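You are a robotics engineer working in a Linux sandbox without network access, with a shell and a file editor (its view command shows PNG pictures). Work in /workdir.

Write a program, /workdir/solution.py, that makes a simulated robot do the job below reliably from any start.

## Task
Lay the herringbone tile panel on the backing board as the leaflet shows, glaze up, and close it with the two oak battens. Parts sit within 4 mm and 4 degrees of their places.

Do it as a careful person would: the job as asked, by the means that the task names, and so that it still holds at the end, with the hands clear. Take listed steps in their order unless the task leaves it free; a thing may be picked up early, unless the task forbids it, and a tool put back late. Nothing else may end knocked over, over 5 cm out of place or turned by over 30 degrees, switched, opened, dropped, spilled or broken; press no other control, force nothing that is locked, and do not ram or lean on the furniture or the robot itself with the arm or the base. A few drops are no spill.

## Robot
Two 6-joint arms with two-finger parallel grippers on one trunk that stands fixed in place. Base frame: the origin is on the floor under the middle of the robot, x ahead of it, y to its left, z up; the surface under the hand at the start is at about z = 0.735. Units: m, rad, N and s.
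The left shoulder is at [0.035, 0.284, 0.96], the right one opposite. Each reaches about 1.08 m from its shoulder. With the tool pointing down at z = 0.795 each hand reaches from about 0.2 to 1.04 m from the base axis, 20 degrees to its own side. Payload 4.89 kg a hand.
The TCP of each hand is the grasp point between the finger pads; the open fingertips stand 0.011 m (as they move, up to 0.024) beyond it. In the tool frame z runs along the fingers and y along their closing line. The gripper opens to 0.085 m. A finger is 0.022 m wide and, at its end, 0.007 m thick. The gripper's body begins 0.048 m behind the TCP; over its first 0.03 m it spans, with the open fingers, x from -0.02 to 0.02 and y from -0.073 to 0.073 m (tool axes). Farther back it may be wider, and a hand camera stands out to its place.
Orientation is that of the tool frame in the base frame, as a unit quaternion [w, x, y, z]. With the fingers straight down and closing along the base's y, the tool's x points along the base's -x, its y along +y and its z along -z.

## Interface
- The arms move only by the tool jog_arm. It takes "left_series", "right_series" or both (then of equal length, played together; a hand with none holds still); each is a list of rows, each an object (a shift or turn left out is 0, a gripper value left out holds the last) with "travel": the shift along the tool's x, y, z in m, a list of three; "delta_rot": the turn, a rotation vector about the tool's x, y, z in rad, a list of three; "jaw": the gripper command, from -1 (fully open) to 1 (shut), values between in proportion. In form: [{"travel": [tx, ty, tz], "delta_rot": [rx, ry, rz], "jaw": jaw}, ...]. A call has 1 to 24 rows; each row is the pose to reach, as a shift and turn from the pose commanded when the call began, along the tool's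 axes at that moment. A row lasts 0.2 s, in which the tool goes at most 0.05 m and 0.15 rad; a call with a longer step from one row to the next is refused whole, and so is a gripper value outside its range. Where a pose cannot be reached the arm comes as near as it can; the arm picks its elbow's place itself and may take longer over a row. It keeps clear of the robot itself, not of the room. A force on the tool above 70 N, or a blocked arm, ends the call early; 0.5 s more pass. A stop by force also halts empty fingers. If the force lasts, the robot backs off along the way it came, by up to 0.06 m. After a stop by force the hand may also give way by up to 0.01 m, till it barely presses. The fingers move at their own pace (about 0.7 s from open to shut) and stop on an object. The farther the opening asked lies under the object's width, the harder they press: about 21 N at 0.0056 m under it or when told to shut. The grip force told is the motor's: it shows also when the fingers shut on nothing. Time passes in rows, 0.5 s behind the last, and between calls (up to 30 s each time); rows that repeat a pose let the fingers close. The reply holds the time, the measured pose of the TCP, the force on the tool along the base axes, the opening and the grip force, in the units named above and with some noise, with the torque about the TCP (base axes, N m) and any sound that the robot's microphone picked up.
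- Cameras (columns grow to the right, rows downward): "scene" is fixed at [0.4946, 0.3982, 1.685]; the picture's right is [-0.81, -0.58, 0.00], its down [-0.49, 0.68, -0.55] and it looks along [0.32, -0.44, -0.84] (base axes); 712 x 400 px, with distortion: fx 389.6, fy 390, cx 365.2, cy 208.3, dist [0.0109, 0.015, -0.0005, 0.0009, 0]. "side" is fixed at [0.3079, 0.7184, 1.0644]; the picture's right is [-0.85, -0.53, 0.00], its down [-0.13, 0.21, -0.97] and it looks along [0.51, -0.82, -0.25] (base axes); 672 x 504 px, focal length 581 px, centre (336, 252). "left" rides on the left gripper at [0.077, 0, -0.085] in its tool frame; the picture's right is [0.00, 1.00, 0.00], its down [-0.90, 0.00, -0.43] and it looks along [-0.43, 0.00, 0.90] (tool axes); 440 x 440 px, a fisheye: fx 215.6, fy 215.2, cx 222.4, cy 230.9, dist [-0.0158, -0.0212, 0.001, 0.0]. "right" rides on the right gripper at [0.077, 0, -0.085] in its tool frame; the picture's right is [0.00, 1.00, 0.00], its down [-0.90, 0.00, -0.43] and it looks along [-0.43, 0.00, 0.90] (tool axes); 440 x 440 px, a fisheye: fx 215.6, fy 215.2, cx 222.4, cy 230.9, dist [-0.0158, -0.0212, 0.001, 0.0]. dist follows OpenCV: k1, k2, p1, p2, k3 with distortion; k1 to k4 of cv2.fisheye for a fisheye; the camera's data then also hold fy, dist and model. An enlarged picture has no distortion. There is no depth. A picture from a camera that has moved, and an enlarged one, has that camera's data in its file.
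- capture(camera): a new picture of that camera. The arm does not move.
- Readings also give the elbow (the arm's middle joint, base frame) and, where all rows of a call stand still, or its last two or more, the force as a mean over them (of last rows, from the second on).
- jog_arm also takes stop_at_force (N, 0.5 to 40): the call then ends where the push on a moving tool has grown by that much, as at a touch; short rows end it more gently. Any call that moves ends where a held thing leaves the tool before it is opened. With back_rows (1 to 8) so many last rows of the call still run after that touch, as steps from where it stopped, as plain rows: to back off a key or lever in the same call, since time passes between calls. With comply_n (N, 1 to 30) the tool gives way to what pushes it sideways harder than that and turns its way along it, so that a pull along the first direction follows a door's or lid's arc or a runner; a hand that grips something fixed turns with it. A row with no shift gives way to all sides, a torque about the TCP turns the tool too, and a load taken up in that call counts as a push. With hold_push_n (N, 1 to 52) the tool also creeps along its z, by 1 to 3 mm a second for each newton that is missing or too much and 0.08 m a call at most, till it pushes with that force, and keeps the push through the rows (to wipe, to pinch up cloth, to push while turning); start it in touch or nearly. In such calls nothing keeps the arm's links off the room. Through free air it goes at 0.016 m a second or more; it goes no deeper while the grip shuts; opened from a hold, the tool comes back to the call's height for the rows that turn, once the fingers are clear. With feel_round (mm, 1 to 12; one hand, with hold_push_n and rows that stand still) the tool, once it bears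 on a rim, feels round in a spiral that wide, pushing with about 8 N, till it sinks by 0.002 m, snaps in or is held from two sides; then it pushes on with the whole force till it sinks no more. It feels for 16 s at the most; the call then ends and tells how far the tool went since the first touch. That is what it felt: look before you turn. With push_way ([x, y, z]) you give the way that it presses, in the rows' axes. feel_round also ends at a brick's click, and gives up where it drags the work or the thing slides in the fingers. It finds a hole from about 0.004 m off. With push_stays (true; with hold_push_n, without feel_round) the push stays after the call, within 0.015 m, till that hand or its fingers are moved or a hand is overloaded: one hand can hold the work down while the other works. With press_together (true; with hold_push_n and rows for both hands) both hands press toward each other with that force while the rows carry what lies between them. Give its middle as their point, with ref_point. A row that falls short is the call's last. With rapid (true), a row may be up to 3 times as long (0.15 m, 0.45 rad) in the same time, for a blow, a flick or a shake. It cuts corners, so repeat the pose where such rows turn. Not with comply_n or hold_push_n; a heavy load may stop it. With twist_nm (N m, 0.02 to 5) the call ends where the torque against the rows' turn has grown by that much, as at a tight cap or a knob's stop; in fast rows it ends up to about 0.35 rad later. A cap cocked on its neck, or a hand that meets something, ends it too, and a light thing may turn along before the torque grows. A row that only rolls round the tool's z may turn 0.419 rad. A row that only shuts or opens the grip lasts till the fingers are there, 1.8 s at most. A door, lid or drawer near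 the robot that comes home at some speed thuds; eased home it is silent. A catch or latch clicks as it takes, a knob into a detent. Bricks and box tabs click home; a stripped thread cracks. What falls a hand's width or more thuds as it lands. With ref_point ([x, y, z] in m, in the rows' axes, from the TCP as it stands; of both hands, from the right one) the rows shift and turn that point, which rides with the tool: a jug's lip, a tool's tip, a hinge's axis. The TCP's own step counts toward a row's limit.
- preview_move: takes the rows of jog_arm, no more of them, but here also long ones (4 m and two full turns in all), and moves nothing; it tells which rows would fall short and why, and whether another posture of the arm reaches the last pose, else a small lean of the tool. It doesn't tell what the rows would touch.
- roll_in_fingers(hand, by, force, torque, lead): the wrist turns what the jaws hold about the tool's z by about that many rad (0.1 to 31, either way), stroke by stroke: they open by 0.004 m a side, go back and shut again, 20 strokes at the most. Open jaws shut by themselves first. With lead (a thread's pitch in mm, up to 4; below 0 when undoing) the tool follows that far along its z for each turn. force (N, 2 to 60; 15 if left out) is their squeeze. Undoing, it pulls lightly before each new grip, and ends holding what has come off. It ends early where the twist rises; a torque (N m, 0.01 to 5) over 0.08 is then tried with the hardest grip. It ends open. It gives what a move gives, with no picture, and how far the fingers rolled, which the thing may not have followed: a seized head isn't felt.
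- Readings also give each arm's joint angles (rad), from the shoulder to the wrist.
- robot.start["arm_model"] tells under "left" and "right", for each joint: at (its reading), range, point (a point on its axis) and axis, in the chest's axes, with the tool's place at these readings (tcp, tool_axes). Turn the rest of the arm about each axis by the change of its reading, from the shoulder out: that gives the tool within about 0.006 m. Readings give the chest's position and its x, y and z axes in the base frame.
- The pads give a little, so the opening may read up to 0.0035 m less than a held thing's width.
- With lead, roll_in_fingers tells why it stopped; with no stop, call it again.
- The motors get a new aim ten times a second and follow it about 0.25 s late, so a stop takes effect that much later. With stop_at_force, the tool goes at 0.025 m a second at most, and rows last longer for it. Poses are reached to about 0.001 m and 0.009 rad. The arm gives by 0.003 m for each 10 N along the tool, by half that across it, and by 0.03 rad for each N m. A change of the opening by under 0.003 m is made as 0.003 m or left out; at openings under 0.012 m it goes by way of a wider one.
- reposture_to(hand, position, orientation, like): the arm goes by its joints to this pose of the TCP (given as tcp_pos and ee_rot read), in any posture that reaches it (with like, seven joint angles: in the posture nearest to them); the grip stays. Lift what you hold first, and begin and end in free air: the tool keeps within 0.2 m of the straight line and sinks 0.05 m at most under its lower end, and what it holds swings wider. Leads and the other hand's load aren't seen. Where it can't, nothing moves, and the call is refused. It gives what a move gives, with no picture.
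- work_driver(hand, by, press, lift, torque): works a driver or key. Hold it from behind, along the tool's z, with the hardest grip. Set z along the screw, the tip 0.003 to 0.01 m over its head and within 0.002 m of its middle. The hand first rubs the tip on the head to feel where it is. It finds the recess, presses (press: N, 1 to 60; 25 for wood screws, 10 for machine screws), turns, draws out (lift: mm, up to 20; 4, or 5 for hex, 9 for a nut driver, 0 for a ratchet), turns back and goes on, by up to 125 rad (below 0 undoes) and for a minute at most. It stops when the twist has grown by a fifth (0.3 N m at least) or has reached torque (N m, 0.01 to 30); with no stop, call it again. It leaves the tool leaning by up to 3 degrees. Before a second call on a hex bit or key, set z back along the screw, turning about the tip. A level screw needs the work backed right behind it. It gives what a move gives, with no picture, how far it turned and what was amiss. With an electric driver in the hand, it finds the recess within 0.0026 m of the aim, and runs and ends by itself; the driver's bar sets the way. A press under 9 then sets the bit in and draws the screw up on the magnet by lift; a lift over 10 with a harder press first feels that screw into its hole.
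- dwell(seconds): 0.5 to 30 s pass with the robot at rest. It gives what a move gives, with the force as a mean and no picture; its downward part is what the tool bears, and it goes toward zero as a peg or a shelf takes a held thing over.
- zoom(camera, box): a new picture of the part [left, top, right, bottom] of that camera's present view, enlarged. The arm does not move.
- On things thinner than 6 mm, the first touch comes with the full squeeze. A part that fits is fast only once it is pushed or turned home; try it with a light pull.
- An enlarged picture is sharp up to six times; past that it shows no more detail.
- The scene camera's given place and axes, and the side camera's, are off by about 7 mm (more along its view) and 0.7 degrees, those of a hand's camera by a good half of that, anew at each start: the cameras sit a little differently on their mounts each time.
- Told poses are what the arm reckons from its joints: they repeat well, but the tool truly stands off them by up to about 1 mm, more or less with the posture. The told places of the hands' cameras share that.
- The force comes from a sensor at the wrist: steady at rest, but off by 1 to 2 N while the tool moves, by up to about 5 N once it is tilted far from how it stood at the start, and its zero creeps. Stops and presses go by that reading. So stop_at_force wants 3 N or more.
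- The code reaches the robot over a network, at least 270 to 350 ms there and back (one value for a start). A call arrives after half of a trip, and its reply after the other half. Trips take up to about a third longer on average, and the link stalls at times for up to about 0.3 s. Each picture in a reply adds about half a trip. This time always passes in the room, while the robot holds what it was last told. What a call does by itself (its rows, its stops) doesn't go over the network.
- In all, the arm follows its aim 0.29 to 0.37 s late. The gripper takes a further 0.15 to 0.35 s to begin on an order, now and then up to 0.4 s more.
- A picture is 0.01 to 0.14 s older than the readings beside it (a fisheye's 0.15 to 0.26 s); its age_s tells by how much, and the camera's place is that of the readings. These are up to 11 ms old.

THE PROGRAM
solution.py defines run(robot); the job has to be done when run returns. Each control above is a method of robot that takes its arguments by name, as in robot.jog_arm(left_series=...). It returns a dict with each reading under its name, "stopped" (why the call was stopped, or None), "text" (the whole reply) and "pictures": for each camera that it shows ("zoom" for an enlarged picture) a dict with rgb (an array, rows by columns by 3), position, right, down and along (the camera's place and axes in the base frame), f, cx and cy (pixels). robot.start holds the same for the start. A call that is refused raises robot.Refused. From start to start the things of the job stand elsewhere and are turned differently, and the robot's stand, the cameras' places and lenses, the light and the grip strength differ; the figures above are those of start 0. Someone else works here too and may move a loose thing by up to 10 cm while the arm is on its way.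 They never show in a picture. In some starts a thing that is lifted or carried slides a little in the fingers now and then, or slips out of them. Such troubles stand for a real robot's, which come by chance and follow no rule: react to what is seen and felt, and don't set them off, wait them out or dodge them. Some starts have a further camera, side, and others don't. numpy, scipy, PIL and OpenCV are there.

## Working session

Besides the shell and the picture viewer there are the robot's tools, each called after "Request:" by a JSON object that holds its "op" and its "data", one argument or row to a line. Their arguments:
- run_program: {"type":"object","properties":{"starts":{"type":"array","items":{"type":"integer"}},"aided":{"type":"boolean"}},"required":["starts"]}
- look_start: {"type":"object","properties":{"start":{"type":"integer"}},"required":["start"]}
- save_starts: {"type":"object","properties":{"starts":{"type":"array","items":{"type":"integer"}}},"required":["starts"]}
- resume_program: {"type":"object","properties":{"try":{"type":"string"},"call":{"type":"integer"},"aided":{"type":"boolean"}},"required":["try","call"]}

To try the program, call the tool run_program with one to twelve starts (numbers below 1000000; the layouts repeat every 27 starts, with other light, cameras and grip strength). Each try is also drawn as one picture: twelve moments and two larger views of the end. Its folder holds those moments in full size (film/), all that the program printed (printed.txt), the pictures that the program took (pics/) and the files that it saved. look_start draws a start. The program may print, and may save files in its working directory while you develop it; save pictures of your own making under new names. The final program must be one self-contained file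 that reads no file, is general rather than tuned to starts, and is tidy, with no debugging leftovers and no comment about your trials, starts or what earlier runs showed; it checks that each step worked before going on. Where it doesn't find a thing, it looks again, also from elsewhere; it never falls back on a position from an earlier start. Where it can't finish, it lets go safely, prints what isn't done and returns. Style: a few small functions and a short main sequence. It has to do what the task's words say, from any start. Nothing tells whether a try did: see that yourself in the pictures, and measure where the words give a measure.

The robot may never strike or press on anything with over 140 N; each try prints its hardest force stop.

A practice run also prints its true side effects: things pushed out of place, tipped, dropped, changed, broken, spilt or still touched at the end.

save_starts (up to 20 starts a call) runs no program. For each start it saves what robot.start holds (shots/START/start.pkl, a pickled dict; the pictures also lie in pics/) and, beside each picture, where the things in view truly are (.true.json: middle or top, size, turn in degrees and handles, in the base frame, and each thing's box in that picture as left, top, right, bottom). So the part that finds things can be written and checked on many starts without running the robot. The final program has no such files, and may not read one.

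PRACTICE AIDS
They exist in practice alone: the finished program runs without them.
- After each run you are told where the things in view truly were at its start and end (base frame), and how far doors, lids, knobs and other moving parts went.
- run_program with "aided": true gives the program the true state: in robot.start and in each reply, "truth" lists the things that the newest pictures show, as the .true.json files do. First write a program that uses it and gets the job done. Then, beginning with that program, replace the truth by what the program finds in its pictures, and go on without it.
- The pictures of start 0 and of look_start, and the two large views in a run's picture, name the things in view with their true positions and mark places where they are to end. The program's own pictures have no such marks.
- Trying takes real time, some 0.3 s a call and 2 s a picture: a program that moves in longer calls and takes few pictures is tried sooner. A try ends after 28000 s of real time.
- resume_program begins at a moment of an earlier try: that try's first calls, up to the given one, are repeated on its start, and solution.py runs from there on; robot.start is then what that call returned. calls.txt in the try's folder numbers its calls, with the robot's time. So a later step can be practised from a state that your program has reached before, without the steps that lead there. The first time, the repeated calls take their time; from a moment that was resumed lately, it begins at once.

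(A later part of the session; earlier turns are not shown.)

```bash
cd /workdir; cat build.sh; wc -l src/*; cat src/a_geometry.py
```

```text
cd /workdir; cat src/a_geometry.py src/b_vision.py src/c_hand.py src/d_job.py src/dev.py src/tail.py > solution.py; python -c "import solution"
  138 src/a_geometry.py
  215 src/b_vision.py
  115 src/c_hand.py
  390 src/d_job.py
   28 src/dev.py
   14 src/survey_test.py
    6 src/tail.py
  906 total
"""Lays the herringbone tile panel on its backing board and closes it with the two oak battens.

Each tile is gripped from above, set down just beside its place, where the fingers have room,
and slid home with a fingertip. The battens go onto their pegs last.

A flat thing is a box: (x, y, yaw, length, width). A hand's height is that of its fingertips.
"""
from collections import Counter
from dataclasses import dataclass

import cv2
import numpy as np
from scipy import ndimage
from scipy.optimize import least_squares
from scipy.spatial import Delaunay
from scipy.spatial.transform import Rotation

TABLE, FLOOR, THICK = 0.735, 0.749, 0.018  # table top, board's floor; tiles, rails and battens
TRAVEL = 0.787  # fingertip height at which a held part clears the panel
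DEEP, SHALLOW = 0.002, 0.009  # fingertips above the underside of a gripped part
CELL, JOINT, RAIL, PEG = 0.040, 0.0008, 0.020, 0.0085
BOARD = (0.240, 0.320)
TILE_SIZES = [(cells * CELL - JOINT, CELL - JOINT) for cells in (3, 2, 1)]
HOLE_SPANS = {0.200: 0.140, 0.300: 0.210}  # by the batten's length
NORMALS = np.array([[1.0, 0], [0, 1], [-1, 0], [0, -1]])

# The leaflet's steps 2 to 7: colour, first column and row from the rails' corner, columns, rows.
PATTERN = [
    ("cream", 0, 0, 1, 1), ("green", 1, 0, 3, 1), ("green", 0, 1, 3, 1),
    ("green", 0, 2, 2, 1), ("green", 0, 3, 1, 1), ("cream", 0, 4, 1, 1),
    ("cream", 1, 3, 1, 2), ("cream", 2, 2, 1, 3), ("cream", 3, 1, 1, 3),
    ("cream", 4, 0, 1, 3), ("cream", 5, 0, 1, 2), ("cream", 6, 0, 1, 1),
    ("green", 6, 1, 1, 1), ("green", 5, 2, 2, 1), ("green", 4, 3, 3, 1),
    ("green", 3, 4, 3, 1), ("cream", 6, 4, 1, 1),
]

# Views of one side of the table: ahead of and beside the board's middle, distance, the hand's yaw.
SURVEY = [(-0.06, 0.05, 0.16, 0), (-0.13, 0.33, 0.16, 0), (0.03, 0.33, 0.16, 0), (0.17, 0.35, 0.16, 0),
          (-0.03, 0.30, 0.11, 1.6), (-0.07, 0.28, 0.11, 2.6), (-0.05, 0.30, 0.11, -1.6)]


class Mishap(Exception):
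    """A step did not go as planned; the robot looks again and tries anew."""


class Stuck(Exception):
    """The job cannot be finished."""


@dataclass(eq=False)
class Part:
    """A tile or batten, or the place for one; base is the height of its underside."""
    colour: str
    box: np.ndarray
    base: float = FLOOR

    @property
    def kind(self):
        return self.colour, round(self.box[3] / RAIL)

    @property
    def top(self):
        return self.base + THICK

    @property
    def period(self):
        return np.pi / 2 if self.box[3] == self.box[4] else np.pi


# ---------------------------------------------------------------- geometry

def turn(angle):
    return np.array([[np.cos(angle), -np.sin(angle)], [np.sin(angle), np.cos(angle)]])


def wrap(angle, period):
    return (angle + period / 2) % period - period / 2


def apart(a, b):
    return np.hypot(a[..., 0] - b[..., 0], a[..., 1] - b[..., 1])


def to_world(frame, things):
    """Points or boxes given in a box's own frame, in the frame that the box is given in."""
    out = np.array(things, float)
    out[..., :2] = frame[:2] + out[..., :2] @ turn(frame[2]).T
    out[..., 2:3] += frame[2]
    return out


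def to_local(frame, things):
    out = np.array(things, float)
    out[..., :2] = (out[..., :2] - frame[:2]) @ turn(frame[2])
    out[..., 2:3] -= frame[2]
    return out


def corners(box):
    return to_world(box, np.array([[1, 1], [-1, 1], [-1, -1], [1, -1]]) * box[3:] / 2)


def boxes(xy, yaw, length, width):
    return np.stack(np.broadcast_arrays(xy[..., 0], xy[..., 1], yaw, length, width), -1)


def grid(xs, ys):
    return np.stack(np.meshgrid(xs, ys), -1)


def clearance(these, others):
    """How far each of these boxes stays from the nearest of the others; below 0 they overlap."""
    def along_sides(a, b):
        (x, y, yaw, length, width), (bx, by, byaw, blength, bwidth) = np.moveaxis(a, -1, 0), np.moveaxis(b, -1, 0)
        cos, sin = abs(np.cos(byaw - yaw)), abs(np.sin(byaw - yaw))
        ahead = abs((bx - x) * np.cos(yaw) + (by - y) * np.sin(yaw))
        aside = abs((by - y) * np.cos(yaw) - (bx - x) * np.sin(yaw))
        return np.maximum(ahead - (length + blength * cos + bwidth * sin) / 2,
                          aside - (width + blength * sin + bwidth * cos) / 2)

    a, b = np.asarray(these)[..., None, :], np.reshape(others, (-1, 5))
    return np.maximum(along_sides(a, b), along_sides(b, a)).min(-1, initial=1)


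def on_board(left, far, across, deep, joint=0.0):
    """The box, in the board's frame, that starts so far from the left and the far rail."""
    middle = np.array(BOARD) / 2 - RAIL - [far + deep / 2, left + across / 2]
    return np.r_[middle, np.pi / 2 * (across > deep), max(across, deep) - joint, min(across, deep) - joint]


TILE_PLACES = [Part(colour, on_board(*CELL * np.array(cells), JOINT)) for colour, *cells in PATTERN]
BATTEN_PLACES = [Part("oak", on_board(0.280, 0, RAIL, 0.200)), Part("oak", on_board(0, 0.200, 0.300, RAIL))]
RAILS = [on_board(-RAIL, -RAIL, BOARD[1], RAIL), on_board(-RAIL, -RAIL, RAIL, BOARD[0])]
PEGS = [to_world(place.box, [end * span / 2, 0, 0, PEG, PEG])
        for place, span in zip(BATTEN_PLACES, HOLE_SPANS.values()) for end in (-1, 1)]
SLAB = np.array([0, 0, 0, *BOARD])
LEAFLET = np.array([0.240, 0, 0, 0.200, 0.560])
```

```bash
cd /workdir; cat src/b_vision.py
```

```text
# ---------------------------------------------------------------- vision

class View:
    """A picture of a hand's fisheye camera, to be read at points of the room."""

    def __init__(self, picture, tcp, tool, gap, mount):
        self.picture, self.tcp, self.tool, self.gap = picture, tcp, tool, gap
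        self.rgb = picture["rgb"].astype(np.float32)
        self.remount(mount)

    def remount(self, mount):
        """Correct the camera's told place by a shift and a turn along its own axes."""
        told = np.array([self.picture[axis] for axis in ("right", "down", "along")])
        self.eye = self.picture["position"] + mount[:3] @ told
        self.axes = Rotation.from_rotvec(mount[3:]).as_matrix() @ told

    def rays(self, xy, z):
        return np.concatenate([xy, np.full_like(xy[..., :1], z)], -1) - self.eye

    def hidden(self, rays):
        """Which rays meet the gripper's own fingers or body."""
        eye, rays = (self.eye - self.tcp) @ self.tool, rays @ self.tool
        tip, hit = 0.026 - 0.013 * (self.gap / 0.085) ** 3, False
        for x in (0.014, 0, -0.013):
            share = (x - eye[0]) / np.minimum(rays[..., 0], -1e-6)
            y, z = abs(eye[1] + share * rays[..., 1]) - self.gap / 2, eye[2] + share * rays[..., 2]
            finger = (y > -0.002 - np.maximum(0, -0.024 - z)) & (y < 0.013 + 2.5 * np.maximum(0, tip - 0.025 - z))
            hit = hit | (share < 1) & ((z < -0.046) | (z < tip) & finger)
        return hit

    def sample(self, xy, z):
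        """The colours of points at height z, and which of them are in sight."""
        pic, rays = self.picture, self.rays(xy, z)
        right, down, along = np.moveaxis(rays @ self.axes.T, -1, 0)
        radius = np.hypot(right, down) + 1e-9
        angle = np.arctan2(radius, along)
        gain = angle * np.polyval([*pic["dist"][::-1], 1], angle ** 2) / radius
        u, v = pic["f"] * gain * right + pic["cx"] - 0.5, pic["fy"] * gain * down + pic["cy"] - 0.5
        seen = (angle < 1.02) & (np.minimum(u, v) > 2) & (u < self.rgb.shape[1] - 3) & (v < self.rgb.shape[0] - 3)
        rgb = cv2.remap(self.rgb, *(np.float32(a).reshape(len(u), -1) for a in (u, v)), cv2.INTER_CUBIC)
        return np.maximum(rgb, 5).reshape(*u.shape, 3), seen & ~self.hidden(rays)

    def from_above(self, middle, half, z, pixel):
        """A square of the plane at height z: its points, their tones, and which are in sight."""
        steps = np.arange(-round(half / pixel), round(half / pixel) + 1) * pixel
        xy = grid(steps + middle[0], steps + middle[1])
        rgb, seen = self.sample(xy, z)
        return xy, tones(rgb), seen

    def face(self, box, z, rim=0.005):
        """The tones that are in sight on a box's top."""
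        xs, ys = (np.arange(rim - side / 2, side / 2 - rim, 0.002) for side in box[3:])
        rgb, seen = self.sample(to_world(box, grid(xs, ys)), z)
        return tones(rgb)[seen], seen.mean()


def tones(rgb):
    """Brightness, redness and blueness, as logarithms."""
    red, green, blue = np.moveaxis(np.log(rgb), -1, 0)
    return np.stack([green, red - green, blue - green], -1)


def find_boxes(view, middle, half, z, sizes, pixel=0.0015, least=0.3):
    """Boxes of the given sizes that show an edge on all four sides, the clearest first."""
    xy, tone, seen = view.from_above(middle, half + np.hypot(*sizes[0]) / 2, z, pixel)
    image, n = np.float32(tone * [1, 2, 2]), len(xy)
    seen = cv2.erode(np.uint8(seen), np.ones((3, 3)))
    best, yaws = np.zeros((2, len(sizes), n, n), np.float32)
    for degrees in range(0, 90, 3):
        spin = cv2.getRotationMatrix2D(((n - 1) / 2, (n - 1) / 2), degrees, 1)
        turned, mask = cv2.warpAffine(image, spin, (n, n)), cv2.warpAffine(seen, spin, (n, n), flags=cv2.INTER_NEAREST)
        dx = np.linalg.norm(cv2.blur(cv2.Sobel(turned, -1, 1, 0), (1, 5)), axis=-1)
        dy = np.linalg.norm(cv2.blur(cv2.Sobel(turned, -1, 0, 1), (5, 1)), axis=-1)
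        lines = np.tanh(dx - dy) * mask
        for i, size in enumerate(sizes):
            for quarter in range(len(set(size))):
                w, h = (round(side / 2 / pixel) for side in size[::1 - 2 * quarter])
                upright, level = cv2.blur(lines.clip(0), (1, 2 * h - 3)), cv2.blur((-lines).clip(0), (2 * w - 3, 1))
                sides = [np.roll(upright, w, 1), np.roll(upright, -w, 1), np.roll(level, h, 0), np.roll(level, -h, 0)]
                score = 0.7 * np.minimum.reduce(sides) + 0.075 * sum(sides)
                score = cv2.warpAffine(score, spin, (n, n), flags=cv2.WARP_INVERSE_MAP | cv2.INTER_LINEAR)
                better = score > best[i]
                best[i][better], yaws[i][better] = score[better], np.radians(degrees + 90 * quarter)
    peaks = np.argwhere((best == ndimage.maximum_filter(best, (1, 11, 11))) & (best > least) & (apart(xy, np.array(middle)) < half))
    return [np.r_[xy[row, column], yaws[i, row, column], sizes[i]]
            for i, row, column in sorted(peaks, key=lambda peak: -best[tuple(peak)])]


def edge_points(view, box, side, z, reach):
    """Points on the innermost clear edge near one side of a box, and how many were sought."""
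    span = box[4 - side % 2] / 2 - 0.003 - reach / 2
    count = int(np.clip(span / 0.004, 5, 20))
    outward = box[3 + side % 2] / 2 + np.arange(-reach - 0.003, reach + 0.003, 0.00025)
    xy = to_world(box, grid(outward, np.linspace(-span, span, 5 * count)) @ turn(side * np.pi / 2).T)
    rgb, seen = view.sample(xy, z)
    xy, rgb, seen = (a.reshape(count, 5, *a.shape[1:]).mean(1) for a in (xy, rgb, seen))
    change = ndimage.gaussian_filter1d(rgb, 2, axis=1, order=1)
    change = np.linalg.norm(2.5 * change - 1.5 * change.mean(-1, keepdims=True), axis=-1)
    points = []
    for line, strength, clear in zip(xy, change, seen == 1):
        inner = (strength * clear)[11:-11]
        peaks = (inner > strength[10:-12]) & (inner >= strength[12:-10]) & (inner > max(0.5 * inner.max(), 2.5))
        at = peaks.argmax() + 11
        if peaks.any() and clear[at - 8:at + 8].all():
            before, peak, after = strength[at - 1:at + 2]
            points.append(line[at] + (line[at + 1] - line[at]) * (before - after) / (2 * (before + after) - 4 * peak))
    return view.rays(np.reshape(points, (-1, 2)), z), count


def fit_box(view, box, tops, reaches=(0.004, 0.002), rise=0.0):
    """Shift and turn a box onto its edges, and let it rise or sink by about `rise`.

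    Returns the box, how far it rose, and the share of each side that lies on an edge.
    """
    tops, start = np.broadcast_to(tops, 4), box
    change = np.zeros(4)

    def misfit(change):
        xy = view.eye[:2] + rays[:, :2] * ((tops[sides] + change[3] - view.eye[2]) / rays[:, 2])[:, None]
        outward = (to_local(start[:3] + change[:3], xy) * NORMALS[sides]).sum(1)
        return np.r_[outward - start[3 + sides % 2] / 2, change * [0.01, 0.01, 0.0005, 0.0005 / (rise + 1e-5)]]

    for reach in reaches:
        edges, counts = zip(*(edge_points(view, box, side, z, reach) for side, z in enumerate(tops + change[3])))
        rays, sides = np.concatenate(edges), np.repeat(range(4), [len(edge) for edge in edges])
        change = least_squares(misfit, change, loss="cauchy", f_scale=0.0005, x_scale=[1, 1, 20, 1]).x
        box = start + np.r_[change[:3], 0, 0]
    return box, change[3], np.bincount(sides[abs(misfit(change)[:-4]) < 0.0013], minlength=4) / counts


def fit_board(view, board, reaches=(0.003, 0.002)):
    """The board's outline: the rails' tops at the far and the left side, its floor at the others."""
    box, _, support = fit_box(view, board, [FLOOR + THICK, FLOOR + THICK, FLOOR, FLOOR], reaches)
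    return box, support


def find_holes(view, middle, half, z):
    """The middles of small dark round spots."""
    xy, tone, seen = view.from_above(middle, half, z, 0.001)
    light = cv2.GaussianBlur(np.float32(tone[..., 0]), (0, 0), 0.8)
    dark = cv2.morphologyEx(light, cv2.MORPH_BLACKHAT, cv2.getStructuringElement(cv2.MORPH_ELLIPSE, (13, 13)))
    _, labels, stats, _ = cv2.connectedComponentsWithStats(np.uint8(dark > 0.3), connectivity=4)
    spots = [labels == i for i, (_, _, w, h, area) in enumerate(stats) if max(w, h) < 14 and area > 25]
    return [xy[spot].mean(0) for spot in spots if seen[ndimage.binary_dilation(spot, iterations=2)].all()]


def colours_of(view, box, z, grey):
    """What a box's top may be made of; in a glare, both glazes look alike."""
    tone, share = view.face(box, z)
    if share < 0.6:
        return []
    (dull, green, _), (_, red, _), (bright, reddest, _) = np.percentile(tone - grey, [5, 50, 95], axis=0)
    STATS.append((box, z, dull, bright, green, red, reddest))  #D
    looks = {"green": green < -0.05 and reddest < 0.03,
             "cream": green > -0.14 and reddest < 0.1 and dull > 0.05 and bright - dull < 0.3,
             "oak": red > 0.08 and dull < 0.15}
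    return [colour for colour in looks if looks[colour]]


def find_parts(view, middle, half, base, grey, expected=()):
    """The tiles and battens that lie near a point with their undersides at a given height."""
    top, found, parts = base + THICK, [], []
    guesses = [(part.box, [part.colour]) for part in expected]
    guesses += [(box, ["green", "cream"]) for box in find_boxes(view, middle, half, top, TILE_SIZES)]
    holes = find_holes(view, middle, half + 0.1, top)
    guesses += [(np.r_[(a + b) / 2, np.arctan2(*(b - a)[::-1]), length, RAIL], ["oak"])
                for i, a in enumerate(holes) for b in holes[:i]
                for length, span in HOLE_SPANS.items() if abs(apart(a, b) - span) < 0.04 * span]
    for box, colours in guesses:
        colours = [colour for colour in colours_of(view, box, top, grey) if colour in colours]
        if len(colours) == 1:
            box, _, support = fit_box(view, box, top)
            judged = support[1::2] if colours == ["oak"] else support
            if judged.min() > 0.35 and judged.mean() > 0.7:
                found.append((support.mean(), Part(colours[0], box, base)))
    for _, part in sorted(found, key=lambda pair: -pair[0]):
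        if clearance(part.box, [other.box for other in parts]) > -0.005:
            parts.append(part)
    return parts


def find_board(view, middle):
    """The empty board, told by its even floor and by the rails along two of the floor's sides."""
    for floor in find_boxes(view, middle, 0.2, FLOOR, [np.subtract(BOARD, RAIL).tolist()], 0.003, 0.15)[:4]:
        floor = fit_box(view, floor, FLOOR, (0.012, 0.008, 0.004), rise=0.02)[0]
        for half_turn in (0, np.pi):
            floor[2] = wrap(floor[2] + half_turn, 2 * np.pi)
            board = to_world(floor, [RAIL / 2, RAIL / 2, 0, *BOARD])
            faces = [view.face(to_world(board, rail), FLOOR + THICK) for rail in RAILS] + [view.face(floor, FLOOR, 0.01)]
            if all(share > 0.3 for _, share in faces):
                far, left, grey = (tone[:, 1] for tone, _ in faces)
                if min(np.median(far), np.median(left)) > np.percentile(grey, 97) + 0.08:
                    return board
    return None


def find_mount(sightings, mount):
    """The camera's mounting with which the same parts, seen from several sides, coincide."""
    spots = np.array([part.box[:2] for _, part in sightings])
    same = (apart(spots[:, None], spots) < 0.02) * 1.0
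    rays = [view.axes @ view.rays(part.box[:2], part.top) for view, part in sightings]

    def scatter(mount):
        for view in {view for view, _ in sightings}:
            view.remount(mount)
        ways = [ray @ view.axes for ray, (view, _) in zip(rays, sightings)]
        xy = np.array([view.eye[:2] + way[:2] * (part.top - view.eye[2]) / way[2]
                       for way, (view, part) in zip(ways, sightings)])
        return np.r_[(xy - same @ xy / same.sum(1, keepdims=True)).ravel(), mount * np.repeat([0.05, 0.03], 3)]

    result = least_squares(scatter, mount, loss="soft_l1", f_scale=0.0005, x_scale="jac")
    log('mount', result.x * 1000, 'n', len(sightings), 'mad', np.median(abs(result.fun)) * 1000)  #D
    return result.x
```

```bash
cd /workdir; cat src/c_hand.py; cat src/dev.py src/tail.py
```

```text
# ---------------------------------------------------------------- the arms

class Hand:
    """One arm. Its aim is the commanded fingertip position, yaw and lean (a turn about x and y)."""
    TIP, OPEN = 0.024, 0.085

    def __init__(self, robot, side):
        self.robot, self.side = robot, side
        self.base = np.array(robot.start["arm_model"][side]["point"][0][:2])
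        self.sign = np.sign(self.base[1])
        self.mount, self.grey = np.zeros(6), np.zeros(3)
        self.held, self.hold = None, DEEP
        self.read(robot.start)
        self.aim = np.r_[self.tip, np.arctan2(-self.tool[1, 0], -self.tool[0, 0]), 0, 0]

    def read(self, reply):
        self.tcp = np.array(reply[self.side + "_tcp_pos"])
        self.tool = Rotation.from_quat(np.roll(reply[self.side + "_ee_rot"], -1)).as_matrix()
        self.tip = self.tcp + self.TIP * self.tool[:, 2]
        self.gap, self.force = reply[self.side + "_finger_gap"], np.array(reply[self.side + "_wrist_force"])

    def bearing(self, xy):
        return np.arctan2(xy[1] - self.base[1], xy[0] - self.base[0])

    def reaches(self, xy, z=TRAVEL, lean=0.0, back=0.0, spare=0.0):
        """Whether the fingertips get to `back` before a point, leaning outward, with the elbow still bent."""
        tool = 0.266 + back
        wrist = np.sqrt((apart(xy, self.base) - tool * np.sin(lean)) ** 2 - 0.134 ** 2)
        return np.hypot(wrist - 0.1 * np.cos(lean), z + tool * np.cos(lean) - 0.1 * np.sin(lean) - 0.96) < 0.80 - spare

    def least_lean(self, xy, z, back=0.0):
        leans = np.r_[0, np.arange(0.1, 0.79, 0.02)]
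        fits = self.reaches(xy, z, leans, back)
        return leans[fits.argmax() if fits.any() else -1]

    def stance(self, xy, z, yaw=None, lean=0.0, back=0.0):
        """The aim that points the fingers at a point from `back` away."""
        bearing = self.bearing(xy)
        outward = np.array([np.cos(bearing), np.sin(bearing)])
        return np.r_[xy[:2] - back * np.sin(lean) * outward, z + back * np.cos(lean),
                     bearing if yaw is None else yaw, lean * outward[1], -lean * outward[0]]

    def tool_pose(self, aim):
        axes = (Rotation.from_rotvec([*aim[4:], 0]) * Rotation.from_rotvec([0, 0, aim[3]])).as_matrix() * [-1, 1, -1]
        return aim[:3] - self.TIP * axes[:, 2], axes

    def move(self, goal, gap=None, step=0.04, feel=None):
        """Go straight to an aim. Returns whether something stopped the hand on the way."""
        way = goal - self.aim
        count = int(max(np.linalg.norm(way[:3]) / step, (abs(way[3]) + np.hypot(*way[4:])) / 0.14)) + 1
        path = self.aim + np.linspace(0, 1, count + 1)[1:, None] * way
        options = {"stop_at_force": feel} if feel else {}
        for first in range(0, count, 24):
            (origin, axes), rows = self.tool_pose(self.aim), []
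            for tcp, tool in map(self.tool_pose, path[first:first + 24]):
                rows.append({"travel": ((tcp - origin) @ axes).tolist(),
                             "delta_rot": Rotation.from_matrix(axes.T @ tool).as_rotvec().tolist()})
            if gap is not None:
                rows[0]["jaw"] = 1 - 2 * gap / self.OPEN
            reply = self.robot.jog_arm(**{self.side + "_series": rows}, **options)
            self.read(reply)
            self.aim = path[first:first + 24][-1]
            trace(self, goal, gap, feel, reply)  #D
            if reply["stopped"]:
                done = (self.tip - goal[:3]) @ way[:3] / (way[:3] @ way[:3] + 1e-12)
                self.aim = goal + np.clip(done, -1, 0) * way
            if np.linalg.norm(self.tip - self.aim[:3]) > 0.005:
                log('RESYNC', self.tip - self.aim[:3])  #D
                self.aim[:3] = self.tip
            if reply["stopped"]:
                return True
        return False

    def to_height(self, z, **options):
        return self.move(np.r_[self.aim[:2], z, self.aim[3:]], **options)

    def lower(self, z, feel=4):
        """Go down gently. Returns whether the hand touched something."""
        return self.to_height(z, step=0.0025, feel=feel)

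    def rise(self):
        if self.aim[2] < TRAVEL - 0.004:
            self.to_height(TRAVEL)

    def grip(self, gap):
        self.move(self.aim, gap)

    def travel(self, goal, gap=None):
        """Go to an aim above the parts, round the leaflet if either end lies beside it."""
        self.rise()
        near, far = sorted([self.aim, goal], key=lambda aim: aim[0])
        stops = [np.r_[min(near[0], 0.88), far[1:]]] if far[0] > 0.96 and abs(near[1] - far[1]) > 0.06 else []
        for stop in stops + [goal]:
            if self.move(stop, gap):
                raise Mishap("the hand was stopped on its way")

    def look(self):
        picture = self.robot.capture(camera=self.side)["pictures"][self.side]
        record(self, picture)  #D
        return View(picture, self.tcp, self.tool, self.gap, self.mount)

    def look_at(self, xy, back, yaw=None):
        """A picture of a point on the table, with the open fingers `back` away from it."""
        z = TABLE + THICK
        self.travel(self.stance(xy, z, yaw, self.least_lean(xy, z, back), back), self.OPEN)
        if self.gap < self.OPEN - 0.002:
            self.grip(self.OPEN)
        return self.look()

    def park(self):
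        aim = np.array([0.5, 0.48 * self.sign, 0.95, 0, 0, 0])
        if apart(self.aim, aim) > 0.01:
            self.travel(aim)


import pickle, time, traceback
np.set_printoptions(precision=1, suppress=True, linewidth=250)
STATS, PICS, DEV = [], [], dict(clock=0, truth=None, n=0, lines=[])
def log(*a):
    DEV['lines'].append(' '.join(str(x) for x in ('%6.1f c%d' % (DEV['clock'], DEV['n']), *a)))
def trace(h, goal, gap, feel, r):
    DEV['clock'] = r['clock']
    extra = [k + ':' + str(v)[:80] for k, v in r.items() if not k.startswith(('left', 'right', 'chest', 'text', 'truth', 'pictures', 'stopped', 'clock'))]
    log('   mv', h.side[0], h.tip * 1000, 'err', (h.tip - goal[:3]) * 1000, 'yaw %.2f lean %.2f' % (goal[3], np.hypot(*goal[4:])), 'gap', gap, h.gap, 'f', h.force, 'q3 %.2f' % r[h.side + '_joint angles'][3], ('touch' if 'as much as was asked' in r['stopped'] else 'STOP ' + r['stopped']) if r['stopped'] else '', *extra)
def record(h, picture):
    p = dict(picture); p['rgb'] = cv2.imencode('.png', p['rgb'][..., ::-1])[1]
    PICS.append(dict(side=h.side, pic=p, tcp=h.tcp, tool=h.tool, gap=h.gap, mount=h.mount, grey=h.grey, clock=DEV['clock'], truth=DEV['truth'], call=DEV['n']))
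    log('   pic', len(PICS) - 1)
class Spy:
    def __init__(s, robot): s._r = robot; s.start = robot.start; s.Refused = robot.Refused; DEV['truth0'] = robot.start.get('truth')
    def __getattr__(s, name):
        def call(**k):
            r = getattr(s._r, name)(**k); DEV['n'] += 1
            if 'truth' in r: DEV['truth'] = r['truth']
            return r
        return call
def dump():
    open('log.txt', 'w').write('\n'.join(DEV['lines']) + '\n')
    pickle.dump(dict(pics=PICS, truth0=DEV.get('truth0'), stock=DEV.get('stock')), open('data.pkl', 'wb'))
def true_off(part, place):
    T = [t for t in DEV['truth'] or [] if np.hypot(*(np.array(t['centre'][:2]) - part.box[:2])) < .015]
    return 'truth-seen %s tilt %s' % ((np.array(T[0]['centre'][:2]) - part.box[:2]) * 1000, T[0]['tilt']) if T else ''
real_run = run
def run(robot):
    try: real_run(Spy(robot))
    except Exception: log(traceback.format_exc()); print(traceback.format_exc())
    print('\n'.join(l for l in DEV['lines'] if 'MISHAP' in l or 'STOP' in l or 'RESYNC' in l)[:1500])
    dump()
```

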